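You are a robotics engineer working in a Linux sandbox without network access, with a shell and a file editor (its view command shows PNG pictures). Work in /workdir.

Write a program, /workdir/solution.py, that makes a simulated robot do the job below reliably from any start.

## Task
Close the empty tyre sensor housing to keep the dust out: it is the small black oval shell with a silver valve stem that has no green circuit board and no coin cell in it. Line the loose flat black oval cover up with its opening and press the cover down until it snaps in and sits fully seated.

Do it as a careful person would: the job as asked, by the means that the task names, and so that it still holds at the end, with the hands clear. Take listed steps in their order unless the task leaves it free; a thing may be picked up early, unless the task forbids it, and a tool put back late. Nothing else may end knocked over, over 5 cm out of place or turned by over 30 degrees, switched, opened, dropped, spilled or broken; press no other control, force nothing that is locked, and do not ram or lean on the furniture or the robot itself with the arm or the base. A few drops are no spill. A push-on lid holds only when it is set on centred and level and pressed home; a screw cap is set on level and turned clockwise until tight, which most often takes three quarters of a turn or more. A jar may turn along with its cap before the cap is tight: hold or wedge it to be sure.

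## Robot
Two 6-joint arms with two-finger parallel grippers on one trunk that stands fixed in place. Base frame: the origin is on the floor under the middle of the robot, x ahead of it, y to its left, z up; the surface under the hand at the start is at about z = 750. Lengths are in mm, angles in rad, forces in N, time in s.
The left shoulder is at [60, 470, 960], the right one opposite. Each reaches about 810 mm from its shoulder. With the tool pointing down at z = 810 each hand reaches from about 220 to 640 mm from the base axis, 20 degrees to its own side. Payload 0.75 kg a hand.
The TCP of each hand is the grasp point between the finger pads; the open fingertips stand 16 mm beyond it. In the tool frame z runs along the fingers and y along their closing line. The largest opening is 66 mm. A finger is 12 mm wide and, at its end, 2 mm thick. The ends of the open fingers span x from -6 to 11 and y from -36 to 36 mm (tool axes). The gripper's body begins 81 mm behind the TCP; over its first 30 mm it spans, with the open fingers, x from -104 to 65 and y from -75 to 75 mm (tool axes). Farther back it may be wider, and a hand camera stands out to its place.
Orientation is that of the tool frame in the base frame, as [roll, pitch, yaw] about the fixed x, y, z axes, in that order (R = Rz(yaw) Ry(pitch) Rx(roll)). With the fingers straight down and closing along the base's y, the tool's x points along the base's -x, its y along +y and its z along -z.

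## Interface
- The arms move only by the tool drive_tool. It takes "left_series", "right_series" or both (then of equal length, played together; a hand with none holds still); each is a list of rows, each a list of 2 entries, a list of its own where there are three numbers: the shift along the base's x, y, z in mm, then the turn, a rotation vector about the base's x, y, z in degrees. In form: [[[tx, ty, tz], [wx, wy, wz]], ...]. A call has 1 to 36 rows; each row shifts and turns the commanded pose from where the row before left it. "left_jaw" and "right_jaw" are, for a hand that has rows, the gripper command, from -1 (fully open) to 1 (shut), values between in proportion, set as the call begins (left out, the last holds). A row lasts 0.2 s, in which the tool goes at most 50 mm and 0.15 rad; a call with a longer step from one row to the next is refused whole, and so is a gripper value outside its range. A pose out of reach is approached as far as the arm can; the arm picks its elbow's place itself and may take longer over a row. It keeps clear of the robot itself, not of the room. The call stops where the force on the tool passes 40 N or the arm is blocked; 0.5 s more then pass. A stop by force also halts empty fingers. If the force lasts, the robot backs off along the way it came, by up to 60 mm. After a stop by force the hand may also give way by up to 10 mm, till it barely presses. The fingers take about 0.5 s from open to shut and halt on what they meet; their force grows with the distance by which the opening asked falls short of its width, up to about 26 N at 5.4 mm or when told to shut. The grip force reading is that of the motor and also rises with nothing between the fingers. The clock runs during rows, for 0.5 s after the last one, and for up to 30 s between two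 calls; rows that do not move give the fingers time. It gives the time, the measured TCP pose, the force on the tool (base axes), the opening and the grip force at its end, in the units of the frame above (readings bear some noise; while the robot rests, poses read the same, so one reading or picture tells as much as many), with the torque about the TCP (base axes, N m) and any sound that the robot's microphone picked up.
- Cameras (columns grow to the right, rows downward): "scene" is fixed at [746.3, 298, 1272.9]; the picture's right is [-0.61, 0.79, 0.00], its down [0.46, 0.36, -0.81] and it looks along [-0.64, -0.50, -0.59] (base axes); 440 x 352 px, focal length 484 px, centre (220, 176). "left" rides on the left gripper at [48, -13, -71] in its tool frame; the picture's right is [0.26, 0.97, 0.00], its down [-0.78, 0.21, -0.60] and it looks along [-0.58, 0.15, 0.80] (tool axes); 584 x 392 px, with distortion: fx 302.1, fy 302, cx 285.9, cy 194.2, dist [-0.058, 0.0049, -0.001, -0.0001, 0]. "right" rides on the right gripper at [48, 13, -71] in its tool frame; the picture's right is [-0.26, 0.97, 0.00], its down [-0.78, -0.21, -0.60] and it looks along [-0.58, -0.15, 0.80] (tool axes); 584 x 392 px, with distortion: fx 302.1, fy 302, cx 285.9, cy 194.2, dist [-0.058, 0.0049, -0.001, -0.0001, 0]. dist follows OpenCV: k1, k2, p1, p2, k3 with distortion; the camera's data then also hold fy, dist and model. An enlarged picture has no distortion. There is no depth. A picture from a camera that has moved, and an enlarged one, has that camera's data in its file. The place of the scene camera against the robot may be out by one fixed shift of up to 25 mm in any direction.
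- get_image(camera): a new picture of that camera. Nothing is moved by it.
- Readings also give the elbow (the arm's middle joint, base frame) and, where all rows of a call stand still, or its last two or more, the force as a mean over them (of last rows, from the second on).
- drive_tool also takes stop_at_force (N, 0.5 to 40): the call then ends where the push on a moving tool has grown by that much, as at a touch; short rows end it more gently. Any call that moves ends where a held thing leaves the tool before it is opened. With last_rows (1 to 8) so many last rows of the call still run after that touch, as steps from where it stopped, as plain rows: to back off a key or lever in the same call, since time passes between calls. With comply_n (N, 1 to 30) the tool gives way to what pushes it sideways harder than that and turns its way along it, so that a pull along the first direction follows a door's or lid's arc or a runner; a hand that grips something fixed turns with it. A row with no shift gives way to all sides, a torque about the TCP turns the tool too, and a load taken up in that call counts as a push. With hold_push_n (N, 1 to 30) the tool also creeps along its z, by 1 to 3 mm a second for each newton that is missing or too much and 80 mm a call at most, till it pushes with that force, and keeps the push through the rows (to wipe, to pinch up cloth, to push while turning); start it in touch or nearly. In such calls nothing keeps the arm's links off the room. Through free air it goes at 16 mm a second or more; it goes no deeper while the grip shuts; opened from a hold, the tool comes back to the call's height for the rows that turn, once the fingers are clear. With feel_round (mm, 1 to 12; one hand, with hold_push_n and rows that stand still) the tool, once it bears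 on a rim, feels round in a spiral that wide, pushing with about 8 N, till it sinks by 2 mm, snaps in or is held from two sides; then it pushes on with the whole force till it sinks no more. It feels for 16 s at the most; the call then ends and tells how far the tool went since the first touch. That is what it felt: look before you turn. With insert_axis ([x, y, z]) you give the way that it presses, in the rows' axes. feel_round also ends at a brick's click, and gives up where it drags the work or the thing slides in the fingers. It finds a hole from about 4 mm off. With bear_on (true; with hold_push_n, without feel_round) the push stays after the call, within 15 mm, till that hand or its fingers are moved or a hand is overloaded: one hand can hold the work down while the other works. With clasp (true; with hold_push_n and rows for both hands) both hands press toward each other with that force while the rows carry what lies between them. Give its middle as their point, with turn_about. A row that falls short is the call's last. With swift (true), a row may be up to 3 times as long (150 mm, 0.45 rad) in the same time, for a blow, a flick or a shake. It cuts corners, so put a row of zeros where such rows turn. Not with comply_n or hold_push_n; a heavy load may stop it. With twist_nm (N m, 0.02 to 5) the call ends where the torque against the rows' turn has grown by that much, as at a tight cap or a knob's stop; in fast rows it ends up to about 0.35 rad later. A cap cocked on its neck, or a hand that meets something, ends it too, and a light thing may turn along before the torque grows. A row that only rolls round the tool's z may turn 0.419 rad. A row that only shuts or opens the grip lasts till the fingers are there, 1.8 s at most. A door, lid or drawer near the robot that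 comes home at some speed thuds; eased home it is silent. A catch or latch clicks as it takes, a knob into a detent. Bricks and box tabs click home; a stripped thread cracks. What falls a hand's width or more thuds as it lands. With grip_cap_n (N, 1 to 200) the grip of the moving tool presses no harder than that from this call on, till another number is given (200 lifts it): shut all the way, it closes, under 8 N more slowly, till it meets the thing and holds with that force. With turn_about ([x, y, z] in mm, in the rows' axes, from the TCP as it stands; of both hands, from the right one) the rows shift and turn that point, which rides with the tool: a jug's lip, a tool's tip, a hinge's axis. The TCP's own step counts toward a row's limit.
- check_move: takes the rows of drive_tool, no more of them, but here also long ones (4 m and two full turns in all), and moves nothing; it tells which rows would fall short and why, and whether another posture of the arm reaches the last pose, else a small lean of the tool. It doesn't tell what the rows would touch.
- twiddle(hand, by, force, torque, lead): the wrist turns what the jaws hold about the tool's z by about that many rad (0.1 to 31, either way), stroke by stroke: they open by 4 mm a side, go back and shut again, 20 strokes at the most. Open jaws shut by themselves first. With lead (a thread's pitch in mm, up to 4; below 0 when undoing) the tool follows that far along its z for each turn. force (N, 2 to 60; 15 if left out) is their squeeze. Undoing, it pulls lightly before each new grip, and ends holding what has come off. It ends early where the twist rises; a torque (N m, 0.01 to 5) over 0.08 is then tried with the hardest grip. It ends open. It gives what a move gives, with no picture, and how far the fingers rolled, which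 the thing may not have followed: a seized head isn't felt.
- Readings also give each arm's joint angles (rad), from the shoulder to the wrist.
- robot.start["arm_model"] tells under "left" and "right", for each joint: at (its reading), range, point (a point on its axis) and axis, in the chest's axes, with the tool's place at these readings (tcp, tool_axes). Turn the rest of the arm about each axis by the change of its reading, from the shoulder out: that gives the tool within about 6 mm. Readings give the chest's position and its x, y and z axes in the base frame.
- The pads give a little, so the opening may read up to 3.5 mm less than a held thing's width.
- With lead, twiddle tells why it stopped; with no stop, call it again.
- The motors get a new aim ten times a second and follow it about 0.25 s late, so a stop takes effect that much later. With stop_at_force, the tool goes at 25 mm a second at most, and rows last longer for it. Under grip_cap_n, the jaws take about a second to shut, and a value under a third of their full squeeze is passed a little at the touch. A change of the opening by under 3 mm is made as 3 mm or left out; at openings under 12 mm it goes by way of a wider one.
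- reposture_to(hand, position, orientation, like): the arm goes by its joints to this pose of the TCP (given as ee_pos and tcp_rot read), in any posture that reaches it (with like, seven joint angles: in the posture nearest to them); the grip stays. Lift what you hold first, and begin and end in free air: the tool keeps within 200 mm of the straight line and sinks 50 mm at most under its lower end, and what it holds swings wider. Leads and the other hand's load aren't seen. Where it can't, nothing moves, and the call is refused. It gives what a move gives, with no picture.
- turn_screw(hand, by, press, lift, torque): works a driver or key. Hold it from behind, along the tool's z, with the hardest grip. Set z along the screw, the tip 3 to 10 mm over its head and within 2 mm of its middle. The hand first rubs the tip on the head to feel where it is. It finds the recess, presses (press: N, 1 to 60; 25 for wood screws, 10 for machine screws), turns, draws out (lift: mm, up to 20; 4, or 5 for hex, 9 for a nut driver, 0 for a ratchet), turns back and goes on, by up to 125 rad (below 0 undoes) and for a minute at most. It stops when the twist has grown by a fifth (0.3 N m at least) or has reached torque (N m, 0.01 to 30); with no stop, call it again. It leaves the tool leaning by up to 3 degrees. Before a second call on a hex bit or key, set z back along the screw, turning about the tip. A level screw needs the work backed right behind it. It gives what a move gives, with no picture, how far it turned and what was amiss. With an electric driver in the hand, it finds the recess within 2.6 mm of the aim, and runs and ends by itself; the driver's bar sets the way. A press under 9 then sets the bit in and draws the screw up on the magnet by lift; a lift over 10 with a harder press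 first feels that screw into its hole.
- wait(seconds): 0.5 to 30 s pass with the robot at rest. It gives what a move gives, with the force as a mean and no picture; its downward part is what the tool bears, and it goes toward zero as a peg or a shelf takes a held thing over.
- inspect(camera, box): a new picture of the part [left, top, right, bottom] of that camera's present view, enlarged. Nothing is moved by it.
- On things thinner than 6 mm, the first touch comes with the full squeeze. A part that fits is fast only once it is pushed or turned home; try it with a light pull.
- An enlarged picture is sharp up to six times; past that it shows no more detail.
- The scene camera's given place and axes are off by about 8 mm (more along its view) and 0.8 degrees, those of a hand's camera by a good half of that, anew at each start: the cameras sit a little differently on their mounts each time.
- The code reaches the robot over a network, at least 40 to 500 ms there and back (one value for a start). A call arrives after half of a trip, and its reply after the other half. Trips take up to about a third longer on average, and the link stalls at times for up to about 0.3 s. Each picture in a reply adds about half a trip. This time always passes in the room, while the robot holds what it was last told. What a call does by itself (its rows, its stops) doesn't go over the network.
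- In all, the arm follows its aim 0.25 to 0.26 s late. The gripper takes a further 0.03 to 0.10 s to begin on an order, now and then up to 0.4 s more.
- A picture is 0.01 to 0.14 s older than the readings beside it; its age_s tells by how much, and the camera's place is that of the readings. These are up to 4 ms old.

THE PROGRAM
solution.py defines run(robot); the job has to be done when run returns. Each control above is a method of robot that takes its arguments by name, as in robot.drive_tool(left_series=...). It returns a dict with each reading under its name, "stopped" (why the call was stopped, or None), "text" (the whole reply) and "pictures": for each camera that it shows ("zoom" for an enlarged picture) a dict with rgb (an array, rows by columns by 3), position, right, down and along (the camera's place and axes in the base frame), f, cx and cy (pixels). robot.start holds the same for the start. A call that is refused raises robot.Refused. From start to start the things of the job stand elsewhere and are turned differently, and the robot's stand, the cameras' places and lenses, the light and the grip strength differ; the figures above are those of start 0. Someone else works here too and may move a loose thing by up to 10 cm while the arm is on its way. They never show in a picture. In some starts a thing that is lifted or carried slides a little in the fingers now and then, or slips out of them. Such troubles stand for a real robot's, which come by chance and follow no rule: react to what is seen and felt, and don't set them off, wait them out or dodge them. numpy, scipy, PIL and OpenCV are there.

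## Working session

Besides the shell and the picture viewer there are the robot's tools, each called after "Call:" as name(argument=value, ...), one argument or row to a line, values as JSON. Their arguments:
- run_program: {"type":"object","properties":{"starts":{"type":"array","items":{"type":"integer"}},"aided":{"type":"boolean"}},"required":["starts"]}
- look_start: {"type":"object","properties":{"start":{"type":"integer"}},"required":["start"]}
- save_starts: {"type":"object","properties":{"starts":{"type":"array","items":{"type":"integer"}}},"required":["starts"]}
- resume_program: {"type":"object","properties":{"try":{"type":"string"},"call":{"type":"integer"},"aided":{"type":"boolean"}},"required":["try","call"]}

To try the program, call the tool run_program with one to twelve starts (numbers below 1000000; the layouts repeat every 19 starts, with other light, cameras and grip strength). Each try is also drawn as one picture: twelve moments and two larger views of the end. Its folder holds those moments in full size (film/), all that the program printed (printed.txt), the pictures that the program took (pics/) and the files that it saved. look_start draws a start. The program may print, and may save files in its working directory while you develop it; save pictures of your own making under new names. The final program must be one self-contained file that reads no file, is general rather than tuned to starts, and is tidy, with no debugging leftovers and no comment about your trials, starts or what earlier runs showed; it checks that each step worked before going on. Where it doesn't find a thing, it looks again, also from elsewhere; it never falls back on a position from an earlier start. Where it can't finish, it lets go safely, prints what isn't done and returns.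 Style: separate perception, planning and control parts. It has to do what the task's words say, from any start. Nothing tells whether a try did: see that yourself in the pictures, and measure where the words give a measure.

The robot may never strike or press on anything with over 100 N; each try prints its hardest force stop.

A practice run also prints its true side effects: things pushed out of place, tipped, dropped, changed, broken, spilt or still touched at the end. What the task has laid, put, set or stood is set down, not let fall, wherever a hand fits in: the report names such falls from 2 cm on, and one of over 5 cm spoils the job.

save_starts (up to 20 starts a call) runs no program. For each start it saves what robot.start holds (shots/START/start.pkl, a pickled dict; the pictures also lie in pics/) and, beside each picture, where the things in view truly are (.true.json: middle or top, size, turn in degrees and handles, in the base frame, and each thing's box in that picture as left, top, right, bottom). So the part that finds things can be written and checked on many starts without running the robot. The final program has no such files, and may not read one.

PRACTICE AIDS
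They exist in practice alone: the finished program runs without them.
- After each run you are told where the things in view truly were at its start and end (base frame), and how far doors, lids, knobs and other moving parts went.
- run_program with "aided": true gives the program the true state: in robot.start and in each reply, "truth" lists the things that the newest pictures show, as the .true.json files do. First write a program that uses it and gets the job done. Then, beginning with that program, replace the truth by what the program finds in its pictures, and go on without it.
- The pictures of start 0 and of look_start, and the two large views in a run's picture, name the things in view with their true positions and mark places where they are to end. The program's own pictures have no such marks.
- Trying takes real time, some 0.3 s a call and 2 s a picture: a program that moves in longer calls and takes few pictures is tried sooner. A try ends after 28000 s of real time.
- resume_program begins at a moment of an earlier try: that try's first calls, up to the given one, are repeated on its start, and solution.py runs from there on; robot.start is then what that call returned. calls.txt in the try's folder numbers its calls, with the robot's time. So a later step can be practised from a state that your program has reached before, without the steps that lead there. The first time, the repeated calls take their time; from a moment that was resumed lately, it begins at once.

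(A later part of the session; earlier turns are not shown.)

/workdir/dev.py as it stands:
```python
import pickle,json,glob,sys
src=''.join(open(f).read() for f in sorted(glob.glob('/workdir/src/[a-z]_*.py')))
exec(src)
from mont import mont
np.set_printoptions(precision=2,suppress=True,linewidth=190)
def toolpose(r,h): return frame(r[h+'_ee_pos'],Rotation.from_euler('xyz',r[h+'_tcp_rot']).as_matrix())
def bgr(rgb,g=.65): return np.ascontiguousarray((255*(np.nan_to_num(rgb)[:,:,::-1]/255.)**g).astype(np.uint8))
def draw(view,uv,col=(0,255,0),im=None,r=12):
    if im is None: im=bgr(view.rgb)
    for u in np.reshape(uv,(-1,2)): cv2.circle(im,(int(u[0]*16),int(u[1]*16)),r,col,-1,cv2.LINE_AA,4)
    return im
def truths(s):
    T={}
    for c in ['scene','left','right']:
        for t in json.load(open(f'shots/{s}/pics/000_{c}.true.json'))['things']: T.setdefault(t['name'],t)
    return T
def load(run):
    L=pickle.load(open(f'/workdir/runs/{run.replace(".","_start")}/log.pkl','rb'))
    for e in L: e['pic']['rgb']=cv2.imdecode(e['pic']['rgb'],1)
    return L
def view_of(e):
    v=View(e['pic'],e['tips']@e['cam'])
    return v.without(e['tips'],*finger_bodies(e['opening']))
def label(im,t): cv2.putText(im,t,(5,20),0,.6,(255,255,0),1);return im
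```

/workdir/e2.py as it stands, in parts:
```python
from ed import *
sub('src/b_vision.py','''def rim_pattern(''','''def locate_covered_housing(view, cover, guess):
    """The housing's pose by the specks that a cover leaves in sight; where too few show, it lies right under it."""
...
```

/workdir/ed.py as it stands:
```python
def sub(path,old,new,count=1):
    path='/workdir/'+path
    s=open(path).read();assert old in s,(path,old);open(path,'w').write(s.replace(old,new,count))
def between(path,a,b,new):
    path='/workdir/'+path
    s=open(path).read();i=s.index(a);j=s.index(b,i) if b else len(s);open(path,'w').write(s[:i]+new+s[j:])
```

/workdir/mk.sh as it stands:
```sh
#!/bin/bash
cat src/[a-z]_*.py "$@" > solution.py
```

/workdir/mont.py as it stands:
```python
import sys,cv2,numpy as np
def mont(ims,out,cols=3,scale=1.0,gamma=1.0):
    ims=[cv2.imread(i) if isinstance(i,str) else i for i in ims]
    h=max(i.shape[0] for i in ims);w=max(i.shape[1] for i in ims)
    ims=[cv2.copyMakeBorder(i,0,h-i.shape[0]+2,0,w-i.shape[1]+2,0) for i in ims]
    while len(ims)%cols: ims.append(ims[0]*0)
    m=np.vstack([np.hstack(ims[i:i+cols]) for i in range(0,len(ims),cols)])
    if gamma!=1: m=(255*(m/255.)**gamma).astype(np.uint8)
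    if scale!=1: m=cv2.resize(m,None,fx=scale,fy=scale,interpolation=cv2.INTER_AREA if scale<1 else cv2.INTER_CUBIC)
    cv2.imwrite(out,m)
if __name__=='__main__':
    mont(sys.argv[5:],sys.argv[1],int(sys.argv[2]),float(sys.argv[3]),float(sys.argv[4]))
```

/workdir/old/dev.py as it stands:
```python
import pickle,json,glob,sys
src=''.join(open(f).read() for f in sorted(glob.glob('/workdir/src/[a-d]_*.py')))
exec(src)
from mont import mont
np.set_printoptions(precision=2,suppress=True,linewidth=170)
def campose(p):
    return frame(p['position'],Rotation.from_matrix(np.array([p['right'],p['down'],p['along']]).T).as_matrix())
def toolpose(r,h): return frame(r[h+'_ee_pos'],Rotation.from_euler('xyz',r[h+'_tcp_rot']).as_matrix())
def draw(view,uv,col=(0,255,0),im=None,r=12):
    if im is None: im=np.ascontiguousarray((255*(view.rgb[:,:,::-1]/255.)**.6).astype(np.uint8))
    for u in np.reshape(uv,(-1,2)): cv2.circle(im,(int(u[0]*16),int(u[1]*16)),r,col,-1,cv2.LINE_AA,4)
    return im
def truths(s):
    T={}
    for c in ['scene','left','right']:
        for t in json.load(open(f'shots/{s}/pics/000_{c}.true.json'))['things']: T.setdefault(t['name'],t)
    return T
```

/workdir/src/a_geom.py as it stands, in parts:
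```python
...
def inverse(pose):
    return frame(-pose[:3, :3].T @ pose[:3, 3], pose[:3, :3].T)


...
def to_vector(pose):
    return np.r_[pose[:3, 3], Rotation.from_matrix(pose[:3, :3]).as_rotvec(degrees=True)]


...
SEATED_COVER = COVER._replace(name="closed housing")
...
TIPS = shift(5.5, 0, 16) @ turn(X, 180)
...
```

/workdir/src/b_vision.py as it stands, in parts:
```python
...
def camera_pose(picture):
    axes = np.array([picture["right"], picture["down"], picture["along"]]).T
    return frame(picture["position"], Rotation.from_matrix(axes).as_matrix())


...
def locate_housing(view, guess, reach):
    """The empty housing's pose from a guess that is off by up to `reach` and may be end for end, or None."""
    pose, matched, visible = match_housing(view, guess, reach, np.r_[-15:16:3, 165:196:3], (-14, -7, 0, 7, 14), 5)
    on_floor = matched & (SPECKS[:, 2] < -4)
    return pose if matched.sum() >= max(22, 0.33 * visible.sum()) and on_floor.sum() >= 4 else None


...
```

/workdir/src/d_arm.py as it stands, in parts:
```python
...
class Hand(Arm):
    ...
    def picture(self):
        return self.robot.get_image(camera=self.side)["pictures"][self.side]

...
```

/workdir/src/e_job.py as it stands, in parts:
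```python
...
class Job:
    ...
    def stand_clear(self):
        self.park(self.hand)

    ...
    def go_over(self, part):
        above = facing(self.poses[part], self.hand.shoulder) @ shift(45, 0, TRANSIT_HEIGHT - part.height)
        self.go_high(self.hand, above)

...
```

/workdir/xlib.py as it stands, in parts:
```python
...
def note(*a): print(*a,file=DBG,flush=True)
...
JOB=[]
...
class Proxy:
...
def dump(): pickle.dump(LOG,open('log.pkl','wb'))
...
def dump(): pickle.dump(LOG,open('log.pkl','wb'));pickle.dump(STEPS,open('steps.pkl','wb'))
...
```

```bash
cd /workdir && grep -h "line_up<\|measure_hold\|SETBACK\|rim \|INSPECT" runs/064_start309/dbg.txt | cut -c1-170; python3 - <<'E'
import sys
sys.argv=['x']
from dev import *
L=load('064.309')
print(to_vector(L[5]['cam']))
import glob
for r in ['054.201','054.214','059.5','059.24','059.43','058.11']:
    L=load(r);print(r,L[-1]['side'],to_vector(L[-1]['cam']).round(1))
E
```

```text
[9] c34 l measure_hold<pick_ cove [1.0, 0.0, 1.0, 1.0, 1.0] rel [-20.16  -1.44   2.35   0.16   0.6    4.97] abs [445.7 100.7 791.6] 92.6 [0.6 0.2]
[10] c37 l line_up<persist hous 38/41 rel [ 16.08   2.76 -28.28   0.34   0.23   5.01] abs [331.7   4.2 759.9] -160.2 [-0.3 -0.6]
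[12] c40 l line_up<persist hous 20/22 rel [  5.96   3.85 -19.38   0.08   0.69   5.03] abs [332.5   3.9 759.9] -160.2 [-0.  0.]
SETBACK the housing is not where it was
[22] c81 l measure_hold<pick_ cove [1.0, 1.0, 1.0, 1.0, 1.0] rel [-18.15  -0.96   2.63  -0.38   1.22   3.54] abs [389.3 220.  791.7] 93.5 [-0.9  0.6]
[23] c84 l line_up<persist hous 33/37 rel [ 16.93  -1.75 -30.29   0.36   1.71   3.54] abs [332.5   4.1 759.6] -160.3 [0.5 0.5]
[25] c87 l line_up<persist hous 19/21 rel [  9.33   4.55 -14.14   0.25   1.92   3.39] abs [332.2   4.  759.6] -160.3 [-0.4  0.1]
SETBACK the housing is not where it was
[35] c134 l measure_hold<pick_ cove [1.0, 0.0, 1.0, 1.0, 1.0] rel [-20.54  -1.39   2.8   -0.21   0.66   4.68] abs [392.9 216.4 793.4] 94.3 [-0.5  0.7]
[36] c137 l line_up<persist hous 41/44 rel [ 15.13  -6.2  -37.94  -0.7    0.48   4.43] abs [332.9   4.2 759.8] -160.2 [-0.1 -0. ]
[38] c140 l line_up<persist hous 29/31 rel [  9.95  -2.73 -27.08  -0.58   0.62   4.79] abs [332.9   3.9 759.8] -160.1 [ 0.2 -0. ]
[39] c142 l watch<descend<line hous rim d [0.76 0.85] rel [-10.52   4.31  -8.36   0.34   0.69   4.8 ] abs [332.4   2.9 759.8] -160.1 [0. 0.]
[40] c144 l watch<descend<line hous rim d [-0.38  0.04] rel [-19.75  -1.19 -12.93   0.04   0.48   4.9 ] abs [332.8   3.  759.8] -160.1 [0. 0.]
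[41] c149 l watch<descend<line hous rim d [0.15 0.47] rel [-19.75  -1.1   -6.81  -0.76   0.51   4.5 ] abs [332.8   2.5 759.8] -160.1 [0. 0.]
[42] c155 l watch<descend<line hous rim d [ 0.05 -0.71] rel [-20.15  -1.52  -4.77  -0.93   0.63   5.02] abs [332.5   3.2 759.8] -160.1 [0. 0.]
   INSPECT [-0.89  0.59  2.49  0.14 -0.55 -0.1 ] (np.float64(0.8945353598867882), np.float64(0.64392959646888))
[ 29.42  10.08  76.02 117.45 -90.24 -29.89]
054.201 right [  45.5  -13.9   83.6   93.4 -121.1  -40. ]
054.214 left [ 42.4  12.   85.9 117.5 -90.4 -29.9]
059.5 left [ 44.3  12.4  84.9 117.4 -90.3 -29.9]
059.24 left [ 45.9   7.9  85.3 117.4 -90.3 -29.8]
059.43 left [ 45.2  11.7  81.8 117.4 -90.4 -29.9]
058.11 right [  41.8   -3.3   83.4   93.1 -121.1  -39.9]
```

```bash
cd /workdir && grep -h " hous [0-9]*/[0-9]* " runs/04[4-9]*/dbg.txt runs/05*/dbg.txt runs/06*/dbg.txt | grep -v find_crowded | python3 -c "
import sys,re
R=[]
for l in sys.stdin:
    m=re.search(r'\] c\d+ . (\S+) hous (\d+)/(\d+) ',l);a,v=int(m[2]),int(m[3])
    if (a>=max(22,.33*v))!=(a>=12+.2*v): print('differs',l[:120])
    R.append((a-(12+.2*v),a,v,m[1][:8]))
R.sort();print(len(R));print([r[1:] for r in R if -5<r[0]<5])
"; python3 - <<'E'
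import sys,glob
sys.argv=['x']
from dev import *
import json
out=[]
for d in sorted(glob.glob('runs/04[6-9]_*')+glob.glob('runs/05[049]_*')+glob.glob('runs/064_*')):
    try: L=load(d[5:].replace('_start','.'))
    except Exception as e: continue
    for side in('left','right'):
        E=[e for e in L if e['side']==side and 'prepare' not in e['tag']]
        if not E: continue
        e=E[0];nom=inverse(e['tool']@TIPS)@camera_pose(e['pic'])
        out.append((d[5:],side,(e['cam'][:3,3]-nom[:3,3]).round(1),nom[:3,3].round(1)))
O=np.array([o[2] for o in out]);print(len(O),O.mean(0),O.std(0),np.abs(O).max(0))
N=np.array([o[3] for o in out]);print(np.abs(N).min(0),np.abs(N).max(0))
for o in sorted(out,key=lambda o:-np.abs(o[2]).max())[:8]:print(o)
E
```

```text
differs [32] c119 r clear_housing hous 17/23 rel [ -44.96   -1.47 -100.07   -0.96    1.01   -0.34] abs [ 406.3 -142.7  760.2] -1
differs [26] c111 r clear_housing hous 18/28 rel [ -48.64   -0.64  -97.2    -2.36   -2.94 -179.96] abs [ 384.5 -138.5  761.8] 36
differs [22] c82 r clear_housing hous 18/19 rel [ -31.54   12.34 -102.58    8.26   -1.46 -179.06] abs [369.7 -99.9 757.1] -36.6 
differs [24] c103 r scan<survey hous 28/81 rel [-132.78  -59.45 -231.21    1.49   -3.16   95.44] abs [382.7 -47.4 753.1] -84.3 [
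differs [22] c92 r clear_housing hous 18/24 rel [-46.58  -0.8  -98.43  -2.29  -0.06   0.11] abs [ 406.2 -143.2  760. ] -115.0 [-
differs [17] c85 r clear_housing hous 21/31 rel [-48.32  -0.98 -97.4    2.73   1.69 179.85] abs [ 384.8 -138.2  761.7] 35.9 [ 1.
differs [42] c165 r clear_housing hous 17/19 rel [ -31.09   10.61 -104.84    8.12   -1.01 -178.92] abs [ 370.2 -100.   757. ] -3
differs [21] c95 r clear_housing hous 19/29 rel [ -40.99   -4.78 -102.99   -1.34   -2.63    0.17] abs [383.1 -45.5 756.1] -84.2 
differs [18] c81 r scan<survey<take_s hous 29/87 rel [-128.43   27.54 -224.34   -0.5    -2.13 -143.57] abs [ 378.8 -136.4  758.1
differs [102] c228 r scan<survey<take_s hous 29/87 rel [-127.84   25.73 -222.44   -0.15   -2.53 -143.19] abs [ 378.5 -136.1  759
differs [12] c40 l line_up<persist hous 20/22 rel [  5.96   3.85 -19.38   0.08   0.69   5.03] abs [332.5   3.9 759.9] -160.2 [-0
differs [25] c87 l line_up<persist hous 19/21 rel [  9.33   4.55 -14.14   0.25   1.92   3.39] abs [332.2   4.  759.6] -160.3 [-0
3093
[(12, 24, 'scan<sur'), (25, 87, 'scan<sur'), (11, 16, 'scan<sur'), (28, 87, 'scan<sur'), (15, 18, 'scan<sur'), (29, 87, 'scan<sur'), (29, 87, 'scan<sur'), (17, 26, 'scan<sur'), (28, 81, 'scan<sur'), (17, 23, 'clear_ho'), (18, 28, 'clear_ho'), (17, 19, 'clear_ho'), (18, 24, 'clear_ho'), (19, 29, 'clear_ho'), (31, 87, 'scan<sur'), (18, 19, 'clear_ho'), (32, 87, 'scan<sur'), (19, 21, 'line_up<'), (21, 31, 'clear_ho'), (20, 22, 'line_up<'), (31, 77, 'scan<sur'), (22, 30, 'clear_ho'), (22, 30, 'clear_ho'), (22, 30, 'clear_ho'), (34, 87, 'scan<sur')]
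116 [ 0.8   0.02 -1.02] [4.33 3.24 4.65] [13.8  8.7 13.1]
[39.1 11.8 83.6] [46.6 14.5 88.3]
('064_start309', 'left', array([-13.8,  -3. , -10.8]), array([43.2, 13.1, 86.8]))
('046_start103', 'left', array([ -2.8,  -0.4, -13.1]), array([43.1, 13.6, 87.9]))
('048_start123', 'left', array([ -4.1,  -5.5, -13.1]), array([42.7, 13. , 87.6]))
('050_start14', 'right', array([-11.1,   1.7, -12.2]), array([ 42.5, -12.3,  87.8]))
('046_start104', 'left', array([ 4.8,  3.4, 11.9]), array([41. , 12.6, 85.3]))
('050_start16', 'right', array([11.8, -5.7,  5.8]), array([ 40.3, -12.5,  86.2]))
('059_start29', 'left', array([11.4,  2.6, 10.1]), array([39.1, 12.3, 83.6]))
('048_start121', 'right', array([-10.9,   4.3,  -0.8]), array([ 46.6, -14.5,  84.8]))
```

```bash
cd /workdir && python3 - <<'E'
from ed import *
sub('src/b_vision.py','matched.sum() >= max(22, 0.33 * visible.sum())','matched.sum() >= 12 + 0.2 * visible.sum()')
E
cat > x15.py <<'E'
_run0=run
def run(robot):
  robot=Proxy(robot)
  try:
    _run0(robot)
    j=JOB[0]
    if j.closed:
      j.go_over(SEATED_COVER);j.hand.picture();j.stand_clear()
  except Exception as e: print(traceback.format_exc())
  finally: dump()
_mis=misalignment
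def misalignment(c,h):
  r=_mis(c,h)
  if _i.stack(0)[1].function=='set_on': note('   INSPECT',to_vector(inverse(h)@c),r)
  return r
E
./mk.sh xlib.py x15.py
```

```text
(no output)
```

Call:
run_program(
  starts=[309,312,313,314,315,316,317,318,319,320,321,322],
  aided=true,
)

```text
start 309: the program ran to its end; ended at 126 s after 85 calls; force stops 0; side effects: none; picture: runs/065_start309/film.png
truly, at the start (base frame, mm): empty sensor housing middle [326.0, 21.0, 763.0], turned 22.0 degrees; valve nut middle [324.0, 34.0, 764.0], turned to 0.0 degrees (shut 0.0, open 720.0); sensor cover middle [450.0, 100.0, 751.0], turned -90.0 degrees; spares box lid middle [670.0, 176.0, 898.0], turned to -0.0 degrees (shut 0.0, open 150.0); nail brush middle [540.0, 430.0, 767.0], turned -115.0 degrees; spares box middle [672.0, 184.0, 825.0], turned -21.0 degrees; old coin cell middle [650.0, -156.0, 753.0], turned -77.0 degrees; lamp switch middle [333.0, 586.0, 786.0], slid to 12.0 (shut 0.0, open 12.0); sensor board middle [656.0, -181.0, 753.0], turned -77.0 degrees; zip bag flap middle [676.0, -56.0, 752.0], turned to -0.0 degrees (shut 0.0, open 120.0); zip bag middle [687.0, -70.0, 753.0], turned -90.0 degrees; new coin cell middle [699.0, -85.0, 753.0], turned 28.0 degrees; zip bag flap middle [716.0, -157.0, 752.0], turned to -0.0 degrees (shut 0.0, open 120.0)
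truly, at the end (base frame, mm): empty sensor housing middle [326.0, 20.0, 763.0], turned 22.0 degrees; nail brush middle [540.0, 430.0, 767.0], turned -115.0 degrees; valve nut middle [324.0, 33.0, 764.0], turned to -0.0 degrees (shut 0.0, open 720.0); bare sensor board middle [572.0, -547.0, 753.0], turned -95.0 degrees; sensor cover middle [333.0, 2.0, 761.0], turned 21.0 degrees; tester button middle [600.0, -593.0, 774.0], slid to -0.0 (shut 0.0, open 2.0)
truly, parts that move: valve nut turns from 0 (shut) to 720 (open) degrees: 0 at the start, 0 to 0 on the way, -0 at the end; spares box lid turns from 0 (shut) to 150 (open) degrees: -0 at the start, -0 to -0 on the way, -0 at the end; lamp switch slides from 0 (shut) to 12 (open) mm: 12 at the start, 12 to 12 on the way, 12 at the end; zip bag flap turns from 0 (shut) to 120 (open) degrees: -0 at the start, -0 to -0 on the way, -0 at the end; zip bag flap turns from 0 (shut) to 120 (open) degrees: -0 at the start, -0 to -0 on the way, -0 at the end; zip bag flap turns from 0 (shut) to 120 (open) degrees: -0 at the start, -0 to -0 on the way, -0 at the end; tester button slides from 0 (shut) to 2 (open) mm: -0 at the start, -0 to -0 on the way, -0 at the end; valve nut turns from 0 (shut) to 720 (open) degrees: 0 at the start, 0 to 0 on the way, 0 at the end

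start 312: the program ran to its end; ended at 138 s after 114 calls; force stops 0; side effects: none; picture: runs/065_start312/film.png
truly, at the start (base frame, mm): empty sensor housing middle [342.0, -159.0, 763.0], turned 59.0 degrees; valve nut middle [332.0, -150.0, 764.0], turned to 0.0 degrees (shut 0.0, open 720.0); sensor cover middle [400.0, 50.0, 751.0], turned -90.0 degrees; spares box lid middle [620.0, 126.0, 898.0], turned to -0.0 degrees (shut 0.0, open 150.0); old coin cell middle [600.0, -206.0, 753.0], turned -77.0 degrees; sensor board middle [606.0, -231.0, 753.0], turned -77.0 degrees; spares box middle [622.0, 134.0, 825.0], turned -21.0 degrees; zip bag flap middle [626.0, -106.0, 752.0], turned to -0.0 degrees (shut 0.0, open 120.0); zip bag middle [637.0, -120.0, 753.0], turned -90.0 degrees; new coin cell middle [649.0, -135.0, 753.0], turned 28.0 degrees; zip bag flap middle [666.0, -207.0, 752.0], turned to -0.0 degrees (shut 0.0, open 120.0); new coin cell middle [684.0, -187.0, 755.0], turned -66.0 degrees; zip bag middle [675.0, -221.0, 753.0], turned -90.0 degrees; zip bag middle [699.0, -173.0, 755.0], turned -90.0 degrees; new coin cell middle [688.0, -234.0, 753.0], turned -132.0 degrees; thread spool middle [664.0, 118.0, 774.0], turned -90.0 degrees
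truly, at the end (base frame, mm): empty sensor housing middle [342.0, -159.0, 763.0], turned 59.0 degrees; lamp switch middle [283.0, 536.0, 786.0], slid to 12.0 (shut 0.0, open 12.0); nail brush middle [490.0, 380.0, 767.0], turned -115.0 degrees; sensor cover middle [359.0, -169.0, 761.0], turned -121.0 degrees; valve nut middle [333.0, -150.0, 764.0], turned to 0.0 degrees (shut 0.0, open 720.0); sponge middle [565.0, 520.0, 766.0]; marker pen middle [490.0, 630.0, 759.0], turned -15.0 degrees; bare sensor board middle [522.0, -597.0, 753.0], turned -95.0 degrees; sensor board middle [606.0, -231.0, 753.0], turned -77.0 degrees; old coin cell middle [600.0, -206.0, 753.0], turned -77.0 degrees
truly, parts that move: valve nut turns from 0 (shut) to 720 (open) degrees: 0 at the start, 0 to 0 on the way, 0 at the end; spares box lid turns from 0 (shut) to 150 (open) degrees: -0 at the start, -0 to -0 on the way, -0 at the end; zip bag flap turns from 0 (shut) to 120 (open) degrees: -0 at the start, -0 to -0 on the way, -0 at the end; zip bag flap turns from 0 (shut) to 120 (open) degrees: -0 at the start, -0 to -0 on the way, -0 at the end; lamp switch slides from 0 (shut) to 12 (open) mm: 12 at the start, 12 to 12 on the way, 12 at the end; zip bag flap turns from 0 (shut) to 120 (open) degrees: -0 at the start, -0 to -0 on the way, -0 at the end; zip bag flap turns from 0 (shut) to 120 (open) degrees: -0 at the start, -0 to -0 on the way, -0 at the end; valve nut turns from 0 (shut) to 720 (open) degrees: 0 at the start, 0 to 0 on the way, 0 at the end

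start 313: the program ran to its end; ended at 181 s after 115 calls; force stops 0; side effects: none; picture: runs/065_start313/film.png
truly, at the start (base frame, mm): empty sensor housing middle [376.0, -121.0, 763.0], turned -171.0 degrees; valve nut middle [375.0, -134.0, 764.0], turned to 0.0 degrees (shut 0.0, open 720.0); sensor cover middle [400.0, 150.0, 751.0], turned -90.0 degrees; old coin cell middle [600.0, -106.0, 753.0], turned -77.0 degrees; sensor board middle [606.0, -130.0, 753.0], turned -77.0 degrees; spares box lid middle [620.0, 226.0, 898.0], turned to -0.0 degrees (shut 0.0, open 150.0); zip bag flap middle [666.0, -107.0, 752.0], turned to -0.0 degrees (shut 0.0, open 120.0); new coin cell middle [649.0, -34.0, 753.0], turned 28.0 degrees; zip bag middle [637.0, -20.0, 753.0], turned -90.0 degrees; spares box middle [622.0, 235.0, 825.0], turned -21.0 degrees; zip bag middle [675.0, -121.0, 753.0], turned -90.0 degrees; new coin cell middle [688.0, -134.0, 753.0], turned -132.0 degrees; new coin cell middle [684.0, -87.0, 755.0], turned -65.0 degrees; zip bag middle [699.0, -73.0, 755.0], turned -90.0 degrees; zip bag flap middle [710.0, -61.0, 755.0], turned to -0.0 degrees (shut 0.0, open 120.0); zip bag middle [730.0, -133.0, 753.0], turned -90.0 degrees
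truly, at the end (base frame, mm): empty sensor housing middle [377.0, -120.0, 763.0], turned -171.0 degrees; nail brush middle [490.0, 480.0, 767.0], turned -115.0 degrees; valve nut middle [376.0, -133.0, 764.0], turned to 0.0 degrees (shut 0.0, open 720.0); bare sensor board middle [522.0, -497.0, 753.0], turned -95.0 degrees; sensor cover middle [374.0, -101.0, 761.0], turned -171.0 degrees; tester button middle [550.0, -543.0, 774.0], slid to -0.0 (shut 0.0, open 2.0); new coin cell middle [511.0, -602.0, 753.0], turned -50.0 degrees; spares box lid middle [620.0, 226.0, 898.0], turned to -0.0 degrees (shut 0.0, open 150.0); spares box middle [622.0, 235.0, 825.0], turned -21.0 degrees; cell tester middle [600.0, -535.0, 764.0], turned -90.0 degrees; sponge middle [565.0, 620.0, 766.0]; reader switch middle [559.0, -630.0, 777.0], slid to 0.0 (shut 0.0, open 12.0)
truly, parts that move: valve nut turns from 0 (shut) to 720 (open) degrees: 0 at the start, 0 to 0 on the way, 0 at the end; spares box lid turns from 0 (shut) to 150 (open) degrees: -0 at the start, -0 to -0 on the way, -0 at the end; zip bag flap turns from 0 (shut) to 120 (open) degrees: -0 at the start, -0 to -0 on the way, -0 at the end; zip bag flap turns from 0 (shut) to 120 (open) degrees: -0 at the start, -0 to -0 on the way, -0 at the end; lamp switch slides from 0 (shut) to 12 (open) mm: 12 at the start, 12 to 12 on the way, 12 at the end; tester button slides from 0 (shut) to 2 (open) mm: -0 at the start, -0 to -0 on the way, -0 at the end; reader switch slides from 0 (shut) to 12 (open) mm: 0 at the start, 0 to 0 on the way, 0 at the end; valve nut turns from 0 (shut) to 720 (open) degrees: 0 at the start, 0 to 0 on the way, 0 at the end

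start 314: the program ran to its end; ended at 95 s after 72 calls; force stops 0; side effects: none; picture: runs/065_start314/film.png
truly, at the start (base frame, mm): empty sensor housing middle [334.0, 29.0, 763.0], turned -104.0 degrees; valve nut middle [345.0, 23.0, 764.0], turned to 0.0 degrees (shut 0.0, open 720.0); spares box lid middle [620.0, 176.0, 898.0], turned to -0.0 degrees (shut 0.0, open 150.0); spares box middle [622.0, 185.0, 825.0], turned -21.0 degrees; sensor cover middle [400.0, 100.0, 751.0], turned -90.0 degrees; nail brush middle [490.0, 430.0, 767.0], turned -115.0 degrees; thread spool middle [664.0, 168.0, 774.0], turned -90.0 degrees; old coin cell middle [600.0, -156.0, 753.0], turned -77.0 degrees; zip bag flap middle [626.0, -56.0, 752.0], turned to -0.0 degrees (shut 0.0, open 120.0); sponge middle [565.0, 570.0, 766.0]; sensor board middle [606.0, -180.0, 753.0], turned -77.0 degrees; zip bag middle [637.0, -70.0, 753.0], turned -90.0 degrees; new coin cell middle [649.0, -84.0, 753.0], turned 28.0 degrees
truly, at the end (base frame, mm): empty sensor housing middle [333.0, 30.0, 763.0], turned -104.0 degrees; bare sensor board middle [522.0, -547.0, 753.0], turned -95.0 degrees; sensor cover middle [314.0, 34.0, 761.0], turned -104.0 degrees; tester button middle [550.0, -593.0, 774.0], slid to -0.0 (shut 0.0, open 2.0); spares box lid middle [620.0, 176.0, 898.0], turned to -0.0 degrees (shut 0.0, open 150.0); valve nut middle [345.0, 24.0, 764.0], turned to 0.0 degrees (shut 0.0, open 720.0); spares box middle [622.0, 185.0, 825.0], turned -21.0 degrees
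truly, parts that move: valve nut turns from 0 (shut) to 720 (open) degrees: 0 at the start, 0 to 0 on the way, 0 at the end; spares box lid turns from 0 (shut) to 150 (open) degrees: -0 at the start, -0 to -0 on the way, -0 at the end; zip bag flap turns from 0 (shut) to 120 (open) degrees: -0 at the start, -0 to -0 on the way, -0 at the end; lamp switch slides from 0 (shut) to 12 (open) mm: 12 at the start, 12 to 12 on the way, 12 at the end; tester button slides from 0 (shut) to 2 (open) mm: -0 at the start, -0 to -0 on the way, -0 at the end; valve nut turns from 0 (shut) to 720 (open) degrees: 0 at the start, 0 to 0 on the way, 0 at the end; zip bag flap turns from 0 (shut) to 120 (open) degrees: -0 at the start, -0 to -0 on the way, -0 at the end; zip bag flap turns from 0 (shut) to 120 (open) degrees: -0 at the start, -0 to -0 on the way, -0 at the end

start 315: the program ran to its end; ended at 193 s after 153 calls; force stops 0; side effects: none; picture: runs/065_start315/film.png
truly, at the start (base frame, mm): empty sensor housing middle [523.0, -104.0, 763.0], turned 123.0 degrees; sensor cover middle [400.0, 100.0, 751.0], turned -90.0 degrees; spares box lid middle [620.0, 176.0, 898.0], turned to -0.0 degrees (shut 0.0, open 150.0); valve nut middle [510.0, -108.0, 764.0], turned to 0.0 degrees (shut 0.0, open 720.0); spares box middle [622.0, 184.0, 825.0], turned -21.0 degrees; old coin cell middle [600.0, -156.0, 753.0], turned -77.0 degrees; sensor board middle [606.0, -181.0, 753.0], turned -77.0 degrees; thread spool middle [664.0, 168.0, 774.0], turned -90.0 degrees; zip bag flap middle [626.0, -56.0, 752.0], turned to -0.0 degrees (shut 0.0, open 120.0); zip bag middle [637.0, -70.0, 753.0], turned -90.0 degrees; new coin cell middle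 [649.0, -85.0, 753.0], turned 28.0 degrees
truly, at the end (base frame, mm): empty sensor housing middle [531.0, -87.0, 763.0], turned 124.0 degrees; bare sensor board middle [522.0, -547.0, 753.0], turned -95.0 degrees; tester button middle [550.0, -593.0, 774.0], slid to -0.0 (shut 0.0, open 2.0); sponge middle [565.0, 570.0, 766.0]; spares box lid middle [620.0, 176.0, 898.0], turned to -0.0 degrees (shut 0.0, open 150.0); valve nut middle [519.0, -91.0, 764.0], turned to 0.0 degrees (shut 0.0, open 720.0); marker pen middle [490.0, 680.0, 759.0], turned -15.0 degrees
truly, parts that move: spares box lid turns from 0 (shut) to 150 (open) degrees: -0 at the start, -0 to -0 on the way, -0 at the end; valve nut turns from 0 (shut) to 720 (open) degrees: 0 at the start, 0 to 0 on the way, 0 at the end; zip bag flap turns from 0 (shut) to 120 (open) degrees: -0 at the start, -0 to -0 on the way, -0 at the end; lamp switch slides from 0 (shut) to 12 (open) mm: 12 at the start, 12 to 12 on the way, 12 at the end; tester button slides from 0 (shut) to 2 (open) mm: -0 at the start, -0 to -0 on the way, -0 at the end; zip bag flap turns from 0 (shut) to 120 (open) degrees: -0 at the start, -0 to -0 on the way, -0 at the end; zip bag flap turns from 0 (shut) to 120 (open) degrees: -0 at the start, -0 to -0 on the way, -0 at the end; zip bag flap turns from 0 (shut) to 120 (open) degrees: -0 at the start, -0 to -0 on the way, -0 at the end

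start 316: the program ran to its end; ended at 239 s after 166 calls; force stops 0; side effects: none; picture: runs/065_start316/film.png
truly, at the start (base frame, mm): empty sensor housing middle [462.0, 0.0, 763.0], turned -20.0 degrees; sensor cover middle [450.0, 100.0, 751.0], turned -90.0 degrees; spares box lid middle [670.0, 176.0, 898.0], turned to -0.0 degrees (shut 0.0, open 150.0); valve nut middle [469.0, 11.0, 764.0], turned to 0.0 degrees (shut 0.0, open 720.0); spares box middle [672.0, 184.0, 825.0], turned -21.0 degrees; nail brush middle [540.0, 430.0, 767.0], turned -115.0 degrees; old coin cell middle [650.0, -156.0, 753.0], turned -77.0 degrees; sensor board middle [656.0, -181.0, 753.0], turned -77.0 degrees
truly, at the end (base frame, mm): empty sensor housing middle [464.0, -5.0, 763.0], turned -20.0 degrees; bare sensor board middle [572.0, -547.0, 753.0], turned -95.0 degrees; tester button middle [600.0, -593.0, 774.0], slid to -0.0 (shut 0.0, open 2.0)
truly, parts that move: spares box lid turns from 0 (shut) to 150 (open) degrees: -0 at the start, -0 to -0 on the way, -0 at the end; valve nut turns from 0 (shut) to 720 (open) degrees: 0 at the start, 0 to 0 on the way, 0 at the end; lamp switch slides from 0 (shut) to 12 (open) mm: 12 at the start, 12 to 12 on the way, 12 at the end; tester button slides from 0 (shut) to 2 (open) mm: -0 at the start, -0 to -0 on the way, -0 at the end; zip bag flap turns from 0 (shut) to 120 (open) degrees: -0 at the start, -0 to -0 on the way, -0 at the end; zip bag flap turns from 0 (shut) to 120 (open) degrees: -0 at the start, -0 to -0 on the way, -0 at the end; zip bag flap turns from 0 (shut) to 120 (open) degrees: -0 at the start, -0 to -0 on the way, -0 at the end; valve nut turns from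 0 (shut) to 720 (open) degrees: 0 at the start, 0 to 0 on the way, 0 at the end

start 317: the program ran to its end; ended at 336 s after 274 calls; force stops 0; side effects: none; picture: runs/065_start317/film.png
truly, at the start (base frame, mm): empty sensor housing middle [458.0, 34.0, 763.0], turned 42.0 degrees; spares box lid middle [620.0, 226.0, 898.0], turned to -0.0 degrees (shut 0.0, open 150.0); sensor cover middle [400.0, 150.0, 751.0], turned -90.0 degrees; spares box middle [622.0, 235.0, 825.0], turned -21.0 degrees; valve nut middle [452.0, 46.0, 764.0], turned to 0.0 degrees (shut 0.0, open 720.0); thread spool middle [664.0, 218.0, 774.0], turned -90.0 degrees; nail brush middle [490.0, 480.0, 767.0], turned -115.0 degrees; zip bag flap middle [626.0, -6.0, 752.0], turned to -0.0 degrees (shut 0.0, open 120.0); old coin cell middle [600.0, -106.0, 753.0], turned -77.0 degrees; zip bag middle [637.0, -20.0, 753.0], turned -90.0 degrees; old coin cell middle [696.0, 37.0, 755.0], turned -83.0 degrees; sensor board middle [606.0, -130.0, 753.0], turned -77.0 degrees; new coin cell middle [649.0, -34.0, 753.0], turned 28.0 degrees
truly, at the end (base frame, mm): empty sensor housing middle [460.0, 36.0, 763.0], turned 42.0 degrees; nail brush middle [490.0, 480.0, 767.0], turned -115.0 degrees; bare sensor board middle [522.0, -497.0, 753.0], turned -95.0 degrees; tester button middle [550.0, -543.0, 774.0], slid to -0.0 (shut 0.0, open 2.0); new coin cell middle [511.0, -602.0, 753.0], turned -50.0 degrees; spares box lid middle [620.0, 226.0, 898.0], turned to -0.0 degrees (shut 0.0, open 150.0); spares box middle [622.0, 235.0, 825.0], turned -21.0 degrees; cell tester middle [600.0, -535.0, 764.0], turned -90.0 degrees; reader switch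 middle [559.0, -630.0, 777.0], slid to 0.0 (shut 0.0, open 12.0); valve nut middle [454.0, 48.0, 764.0], turned to 0.0 degrees (shut 0.0, open 720.0); sponge middle [565.0, 620.0, 766.0]
truly, parts that move: spares box lid turns from 0 (shut) to 150 (open) degrees: -0 at the start, -0 to -0 on the way, -0 at the end; valve nut turns from 0 (shut) to 720 (open) degrees: 0 at the start, 0 to 0 on the way, 0 at the end; zip bag flap turns from 0 (shut) to 120 (open) degrees: -0 at the start, -0 to -0 on the way, -0 at the end; lamp switch slides from 0 (shut) to 12 (open) mm: 12 at the start, 12 to 12 on the way, 12 at the end; tester button slides from 0 (shut) to 2 (open) mm: -0 at the start, -0 to -0 on the way, -0 at the end; reader switch slides from 0 (shut) to 12 (open) mm: 0 at the start, 0 to 0 on the way, 0 at the end; valve nut turns from 0 (shut) to 720 (open) degrees: 0 at the start, 0 to 0 on the way, 0 at the end; zip bag flap turns from 0 (shut) to 120 (open) degrees: -0 at the start, -0 to -0 on the way, -0 at the end
Setback: the left arm stopped in row 4 (left hand): the held thing left the tool; the commanded pose is now the measured one.
Setback: the left arm stopped in row 4 (left hand): the held thing left the tool; the commanded pose is now the measured one.
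Setback: the right arm stopped in row 4 (right hand): the held thing left the tool; the commanded pose is now the measured one.
Setback: the right arm stopped in row 1 (right hand): the held thing left the tool; the commanded pose is now the measured one.

start 318: the program ran to its end; ended at 168 s after 126 calls; force stops 0; side effects: none; picture: runs/065_start318/film.png
truly, at the start (base frame, mm): empty sensor housing middle [423.0, -122.0, 763.0], turned -167.0 degrees; valve nut middle [423.0, -135.0, 764.0], turned to 0.0 degrees (shut 0.0, open 720.0); sensor cover middle [400.0, 100.0, 751.0], turned -90.0 degrees; spares box lid middle [620.0, 176.0, 898.0], turned to -0.0 degrees (shut 0.0, open 150.0); spares box middle [622.0, 184.0, 825.0], turned -21.0 degrees; old coin cell middle [600.0, -156.0, 753.0], turned -77.0 degrees; sensor board middle [606.0, -181.0, 753.0], turned -77.0 degrees; zip bag flap middle [626.0, -56.0, 752.0], turned to -0.0 degrees (shut 0.0, open 120.0); zip bag middle [637.0, -70.0, 753.0], turned -90.0 degrees; new coin cell middle [649.0, -85.0, 753.0], turned 28.0 degrees; thread spool middle [664.0, 168.0, 774.0], turned -90.0 degrees; zip bag flap middle [666.0, -157.0, 752.0], turned to -0.0 degrees (shut 0.0, open 120.0); nail brush middle [490.0, 430.0, 767.0], turned -115.0 degrees; zip bag middle [675.0, -171.0, 753.0], turned -90.0 degrees; new coin cell middle [684.0, -137.0, 755.0], turned -66.0 degrees
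truly, at the end (base frame, mm): empty sensor housing middle [423.0, -121.0, 763.0], turned -167.0 degrees; nail brush middle [490.0, 430.0, 767.0], turned -115.0 degrees; valve nut middle [423.0, -135.0, 764.0], turned to 0.0 degrees (shut 0.0, open 720.0); sensor cover middle [419.0, -103.0, 761.0], turned -167.0 degrees; bare sensor board middle [522.0, -547.0, 753.0], turned -95.0 degrees; sponge middle [565.0, 570.0, 766.0]; spares box lid middle [620.0, 176.0, 898.0], turned to -0.0 degrees (shut 0.0, open 150.0); new coin cell middle [511.0, -652.0, 753.0], turned -50.0 degrees; marker pen middle [490.0, 680.0, 759.0], turned -15.0 degrees; spares box middle [622.0, 184.0, 825.0], turned -21.0 degrees
truly, parts that move: valve nut turns from 0 (shut) to 720 (open) degrees: 0 at the start, 0 to 0 on the way, 0 at the end; spares box lid turns from 0 (shut) to 150 (open) degrees: -0 at the start, -0 to -0 on the way, -0 at the end; zip bag flap turns from 0 (shut) to 120 (open) degrees: -0 at the start, -0 to -0 on the way, -0 at the end; zip bag flap turns from 0 (shut) to 120 (open) degrees: -0 at the start, -0 to -0 on the way, -0 at the end; lamp switch slides from 0 (shut) to 12 (open) mm: 12 at the start, 12 to 12 on the way, 12 at the end; zip bag flap turns from 0 (shut) to 120 (open) degrees: -0 at the start, -0 to -0 on the way, -0 at the end; zip bag flap turns from 0 (shut) to 120 (open) degrees: -0 at the start, -0 to -0 on the way, -0 at the end; valve nut turns from 0 (shut) to 720 (open) degrees: 0 at the start, 0 to 0 on the way, 0 at the end

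start 319: the program ran to its end; ended at 160 s after 119 calls; force stops 0; side effects: none; picture: runs/065_start319/film.png
truly, at the start (base frame, mm): empty sensor housing middle [512.0, -93.0, 763.0], turned -15.0 degrees; sensor cover middle [400.0, 100.0, 751.0], turned -90.0 degrees; valve nut middle [518.0, -81.0, 764.0], turned to 0.0 degrees (shut 0.0, open 720.0); spares box lid middle [620.0, 176.0, 898.0], turned to -0.0 degrees (shut 0.0, open 150.0); old coin cell middle [600.0, -156.0, 753.0], turned -77.0 degrees; sensor board middle [606.0, -181.0, 753.0], turned -77.0 degrees; spares box middle [622.0, 184.0, 825.0], turned -21.0 degrees; zip bag middle [637.0, -70.0, 753.0], turned -90.0 degrees; new coin cell middle [649.0, -85.0, 753.0], turned 28.0 degrees; zip bag flap middle [666.0, -157.0, 752.0], turned to -0.0 degrees (shut 0.0, open 120.0); zip bag middle [675.0, -171.0, 753.0], turned -90.0 degrees; new coin cell middle [684.0, -137.0, 755.0], turned -66.0 degrees; nail brush middle [490.0, 430.0, 767.0], turned -115.0 degrees; new coin cell middle [688.0, -184.0, 753.0], turned -132.0 degrees; zip bag middle [699.0, -123.0, 755.0], turned -90.0 degrees; zip bag flap middle [710.0, -111.0, 755.0], turned to -0.0 degrees (shut 0.0, open 120.0)
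truly, at the end (base frame, mm): empty sensor housing middle [513.0, -92.0, 763.0], turned -15.0 degrees; bare sensor board middle [522.0, -547.0, 753.0], turned -95.0 degrees; tester button middle [550.0, -593.0, 774.0], slid to -0.0 (shut 0.0, open 2.0); sensor cover middle [508.0, -111.0, 761.0], turned 165.0 degrees; sponge middle [565.0, 570.0, 766.0]; spares box lid middle [620.0, 176.0, 898.0], turned to -0.0 degrees (shut 0.0, open 150.0); marker pen middle [490.0, 680.0, 759.0], turned -15.0 degrees; valve nut middle [519.0, -81.0, 764.0], turned to 0.0 degrees (shut 0.0, open 720.0); spares box middle [622.0, 184.0, 825.0], turned -21.0 degrees
truly, parts that move: valve nut turns from 0 (shut) to 720 (open) degrees: 0 at the start, 0 to 0 on the way, 0 at the end; spares box lid turns from 0 (shut) to 150 (open) degrees: -0 at the start, -0 to -0 on the way, -0 at the end; zip bag flap turns from 0 (shut) to 120 (open) degrees: -0 at the start, -0 to -0 on the way, -0 at the end; zip bag flap turns from 0 (shut) to 120 (open) degrees: -0 at the start, -0 to -0 on the way, -0 at the end; lamp switch slides from 0 (shut) to 12 (open) mm: 12 at the start, 12 to 12 on the way, 12 at the end; zip bag flap turns from 0 (shut) to 120 (open) degrees: -0 at the start, -0 to -0 on the way, -0 at the end; tester button slides from 0 (shut) to 2 (open) mm: -0 at the start, -0 to -0 on the way, -0 at the end; zip bag flap turns from 0 (shut) to 120 (open) degrees: -0 at the start, -0 to -0 on the way, -0 at the end

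start 320: the program ran to its end; ended at 131 s after 106 calls; force stops 0; side effects: none; picture: runs/065_start320/film.png
truly, at the start (base frame, mm): empty sensor housing middle [370.0, -152.0, 763.0], turned -121.0 degrees; valve nut middle [380.0, -161.0, 764.0], turned to 0.0 degrees (shut 0.0, open 720.0); sensor cover middle [400.0, 50.0, 751.0], turned -90.0 degrees; spares box lid middle [620.0, 126.0, 898.0], turned to -0.0 degrees (shut 0.0, open 150.0); spares box middle [622.0, 135.0, 825.0], turned -21.0 degrees; old coin cell middle [600.0, -206.0, 753.0], turned -77.0 degrees; sensor board middle [606.0, -230.0, 753.0], turned -77.0 degrees; zip bag flap middle [626.0, -106.0, 752.0], turned to -0.0 degrees (shut 0.0, open 120.0); zip bag middle [637.0, -120.0, 753.0], turned -90.0 degrees; nail brush middle [490.0, 380.0, 767.0], turned -115.0 degrees; new coin cell middle [649.0, -134.0, 753.0], turned 28.0 degrees; zip bag flap middle [666.0, -207.0, 752.0], turned to -0.0 degrees (shut 0.0, open 120.0); thread spool middle [664.0, 118.0, 774.0], turned -90.0 degrees; zip bag middle [675.0, -221.0, 753.0], turned -90.0 degrees; new coin cell middle [684.0, -187.0, 755.0], turned -65.0 degrees; new coin cell middle [688.0, -234.0, 753.0], turned -132.0 degrees
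truly, at the end (base frame, mm): empty sensor housing middle [371.0, -151.0, 763.0], turned -122.0 degrees; valve nut middle [380.0, -160.0, 764.0], turned to 0.0 degrees (shut 0.0, open 720.0); sensor cover middle [355.0, -141.0, 761.0], turned -122.0 degrees; sponge middle [565.0, 520.0, 766.0]; marker pen middle [490.0, 630.0, 759.0], turned -15.0 degrees; bare sensor board middle [522.0, -597.0, 753.0], turned -95.0 degrees; sensor board middle [606.0, -230.0, 753.0], turned -77.0 degrees; tester button middle [550.0, -643.0, 774.0], slid to -0.0 (shut 0.0, open 2.0)
truly, parts that move: valve nut turns from 0 (shut) to 720 (open) degrees: 0 at the start, 0 to 0 on the way, 0 at the end; spares box lid turns from 0 (shut) to 150 (open) degrees: -0 at the start, -0 to -0 on the way, -0 at the end; zip bag flap turns from 0 (shut) to 120 (open) degrees: -0 at the start, -0 to -0 on the way, -0 at the end; zip bag flap turns from 0 (shut) to 120 (open) degrees: -0 at the start, -0 to -0 on the way, -0 at the end; lamp switch slides from 0 (shut) to 12 (open) mm: 12 at the start, 12 to 12 on the way, 12 at the end; tester button slides from 0 (shut) to 2 (open) mm: -0 at the start, -0 to -0 on the way, -0 at the end; flat-nose pliers handle turns from 0 (shut) to 17 (open) degrees: -0 at the start, -0 to -0 on the way, -0 at the end; valve nut turns from 0 (shut) to 720 (open) degrees: 0 at the start, 0 to 0 on the way, 0 at the end

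start 321: the program ran to its end; ended at 140 s after 123 calls; force stops 0; side effects: none; picture: runs/065_start321/film.png
truly, at the start (base frame, mm): empty sensor housing middle [452.0, -104.0, 763.0], turned 148.0 degrees; valve nut middle [442.0, -113.0, 764.0], turned to 0.0 degrees (shut 0.0, open 720.0); sensor cover middle [450.0, 100.0, 751.0], turned -90.0 degrees; spares box lid middle [670.0, 176.0, 898.0], turned to -0.0 degrees (shut 0.0, open 150.0); spares box middle [672.0, 185.0, 825.0], turned -21.0 degrees; old coin cell middle [650.0, -156.0, 753.0], turned -77.0 degrees; sensor board middle [656.0, -180.0, 753.0], turned -77.0 degrees; zip bag flap middle [676.0, -56.0, 752.0], turned to -0.0 degrees (shut 0.0, open 120.0); zip bag middle [687.0, -70.0, 753.0], turned -90.0 degrees; new coin cell middle [699.0, -84.0, 753.0], turned 28.0 degrees; zip bag flap middle [716.0, -157.0, 752.0], turned to -0.0 degrees (shut 0.0, open 120.0); new coin cell middle [734.0, -137.0, 755.0], turned -65.0 degrees; zip bag middle [725.0, -171.0, 753.0], turned -90.0 degrees; zip bag middle [749.0, -123.0, 755.0], turned -90.0 degrees; new coin cell middle [738.0, -184.0, 753.0], turned -132.0 degrees; zip bag flap middle [760.0, -111.0, 755.0], turned to -0.0 degrees (shut 0.0, open 120.0)
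truly, at the end (base frame, mm): empty sensor housing middle [452.0, -104.0, 763.0], turned 149.0 degrees; valve nut middle [442.0, -113.0, 764.0], turned to 0.0 degrees (shut 0.0, open 720.0); sensor cover middle [462.0, -87.0, 761.0], turned 148.0 degrees; bare sensor board middle [572.0, -547.0, 753.0], turned -95.0 degrees
truly, parts that move: valve nut turns from 0 (shut) to 720 (open) degrees: 0 at the start, 0 to 0 on the way, 0 at the end; spares box lid turns from 0 (shut) to 150 (open) degrees: -0 at the start, -0 to -0 on the way, -0 at the end; zip bag flap turns from 0 (shut) to 120 (open) degrees: -0 at the start, -0 to -0 on the way, -0 at the end; zip bag flap turns from 0 (shut) to 120 (open) degrees: -0 at the start, -0 to -0 on the way, -0 at the end; zip bag flap turns from 0 (shut) to 120 (open) degrees: -0 at the start, -0 to -0 on the way, -0 at the end; lamp switch slides from 0 (shut) to 12 (open) mm: 12 at the start, 12 to 12 on the way, 12 at the end; valve nut turns from 0 (shut) to 720 (open) degrees: 0 at the start, 0 to 0 on the way, 0 at the end; zip bag flap turns from 0 (shut) to 120 (open) degrees: -0 at the start, -0 to -0 on the way, -0 at the end

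start 322: the program ran to its end; ended at 132 s after 112 calls; force stops 0; side effects: none; picture: runs/065_start322/film.png
truly, at the start (base frame, mm): empty sensor housing middle [397.0, -160.0, 763.0], turned -141.0 degrees; sensor cover middle [400.0, 100.0, 751.0], turned -90.0 degrees; spares box lid middle [620.0, 176.0, 898.0], turned to -0.0 degrees (shut 0.0, open 150.0); spares box middle [622.0, 185.0, 825.0], turned -21.0 degrees; valve nut middle [403.0, -172.0, 764.0], turned to 0.0 degrees (shut 0.0, open 720.0); thread spool middle [664.0, 168.0, 774.0], turned -90.0 degrees; zip bag flap middle [626.0, -56.0, 752.0], turned to -0.0 degrees (shut 0.0, open 120.0); zip bag middle [637.0, -70.0, 753.0], turned -90.0 degrees; new coin cell middle [649.0, -84.0, 753.0], turned 28.0 degrees; nail brush middle [490.0, 430.0, 767.0], turned -115.0 degrees; old coin cell middle [696.0, -13.0, 755.0], turned -83.0 degrees; open tyre sensor middle [716.0, -23.0, 763.0], turned -83.0 degrees; sensor board middle [699.0, -38.0, 755.0], turned -83.0 degrees; old coin cell middle [600.0, -156.0, 753.0], turned -77.0 degrees; sensor board middle [606.0, -180.0, 753.0], turned -77.0 degrees; valve nut middle [730.0, -27.0, 765.0], turned to 0.0 degrees (shut 0.0, open 720.0)
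truly, at the end (base frame, mm): empty sensor housing middle [398.0, -159.0, 763.0], turned -141.0 degrees; nail brush middle [490.0, 430.0, 767.0], turned -115.0 degrees; valve nut middle [404.0, -171.0, 764.0], turned to 0.0 degrees (shut 0.0, open 720.0); sensor cover middle [386.0, -144.0, 761.0], turned -140.0 degrees; bare sensor board middle [522.0, -547.0, 753.0], turned -95.0 degrees; tester button middle [550.0, -593.0, 774.0], slid to -0.0 (shut 0.0, open 2.0); sponge middle [565.0, 570.0, 766.0]; spares box lid middle [620.0, 176.0, 898.0], turned to -0.0 degrees (shut 0.0, open 150.0); marker pen middle [490.0, 680.0, 759.0], turned -15.0 degrees; spares box middle [622.0, 185.0, 825.0], turned -21.0 degrees
truly, parts that move: spares box lid turns from 0 (shut) to 150 (open) degrees: -0 at the start, -0 to -0 on the way, -0 at the end; valve nut turns from 0 (shut) to 720 (open) degrees: 0 at the start, 0 to 0 on the way, 0 at the end; zip bag flap turns from 0 (shut) to 120 (open) degrees: -0 at the start, -0 to -0 on the way, -0 at the end; valve nut turns from 0 (shut) to 720 (open) degrees: 0 at the start, 0 to 0 on the way, 0 at the end; valve nut turns from 0 (shut) to 720 (open) degrees: 0 at the start, 0 to 0 on the way, 0 at the end; zip bag flap turns from 0 (shut) to 120 (open) degrees: -0 at the start, -0 to -0 on the way, -0 at the end; zip bag flap turns from 0 (shut) to 120 (open) degrees: -0 at the start, -0 to -0 on the way, -0 at the end; lamp switch slides from 0 (shut) to 12 (open) mm: 12 at the start, 12 to 12 on the way, 12 at the end
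```

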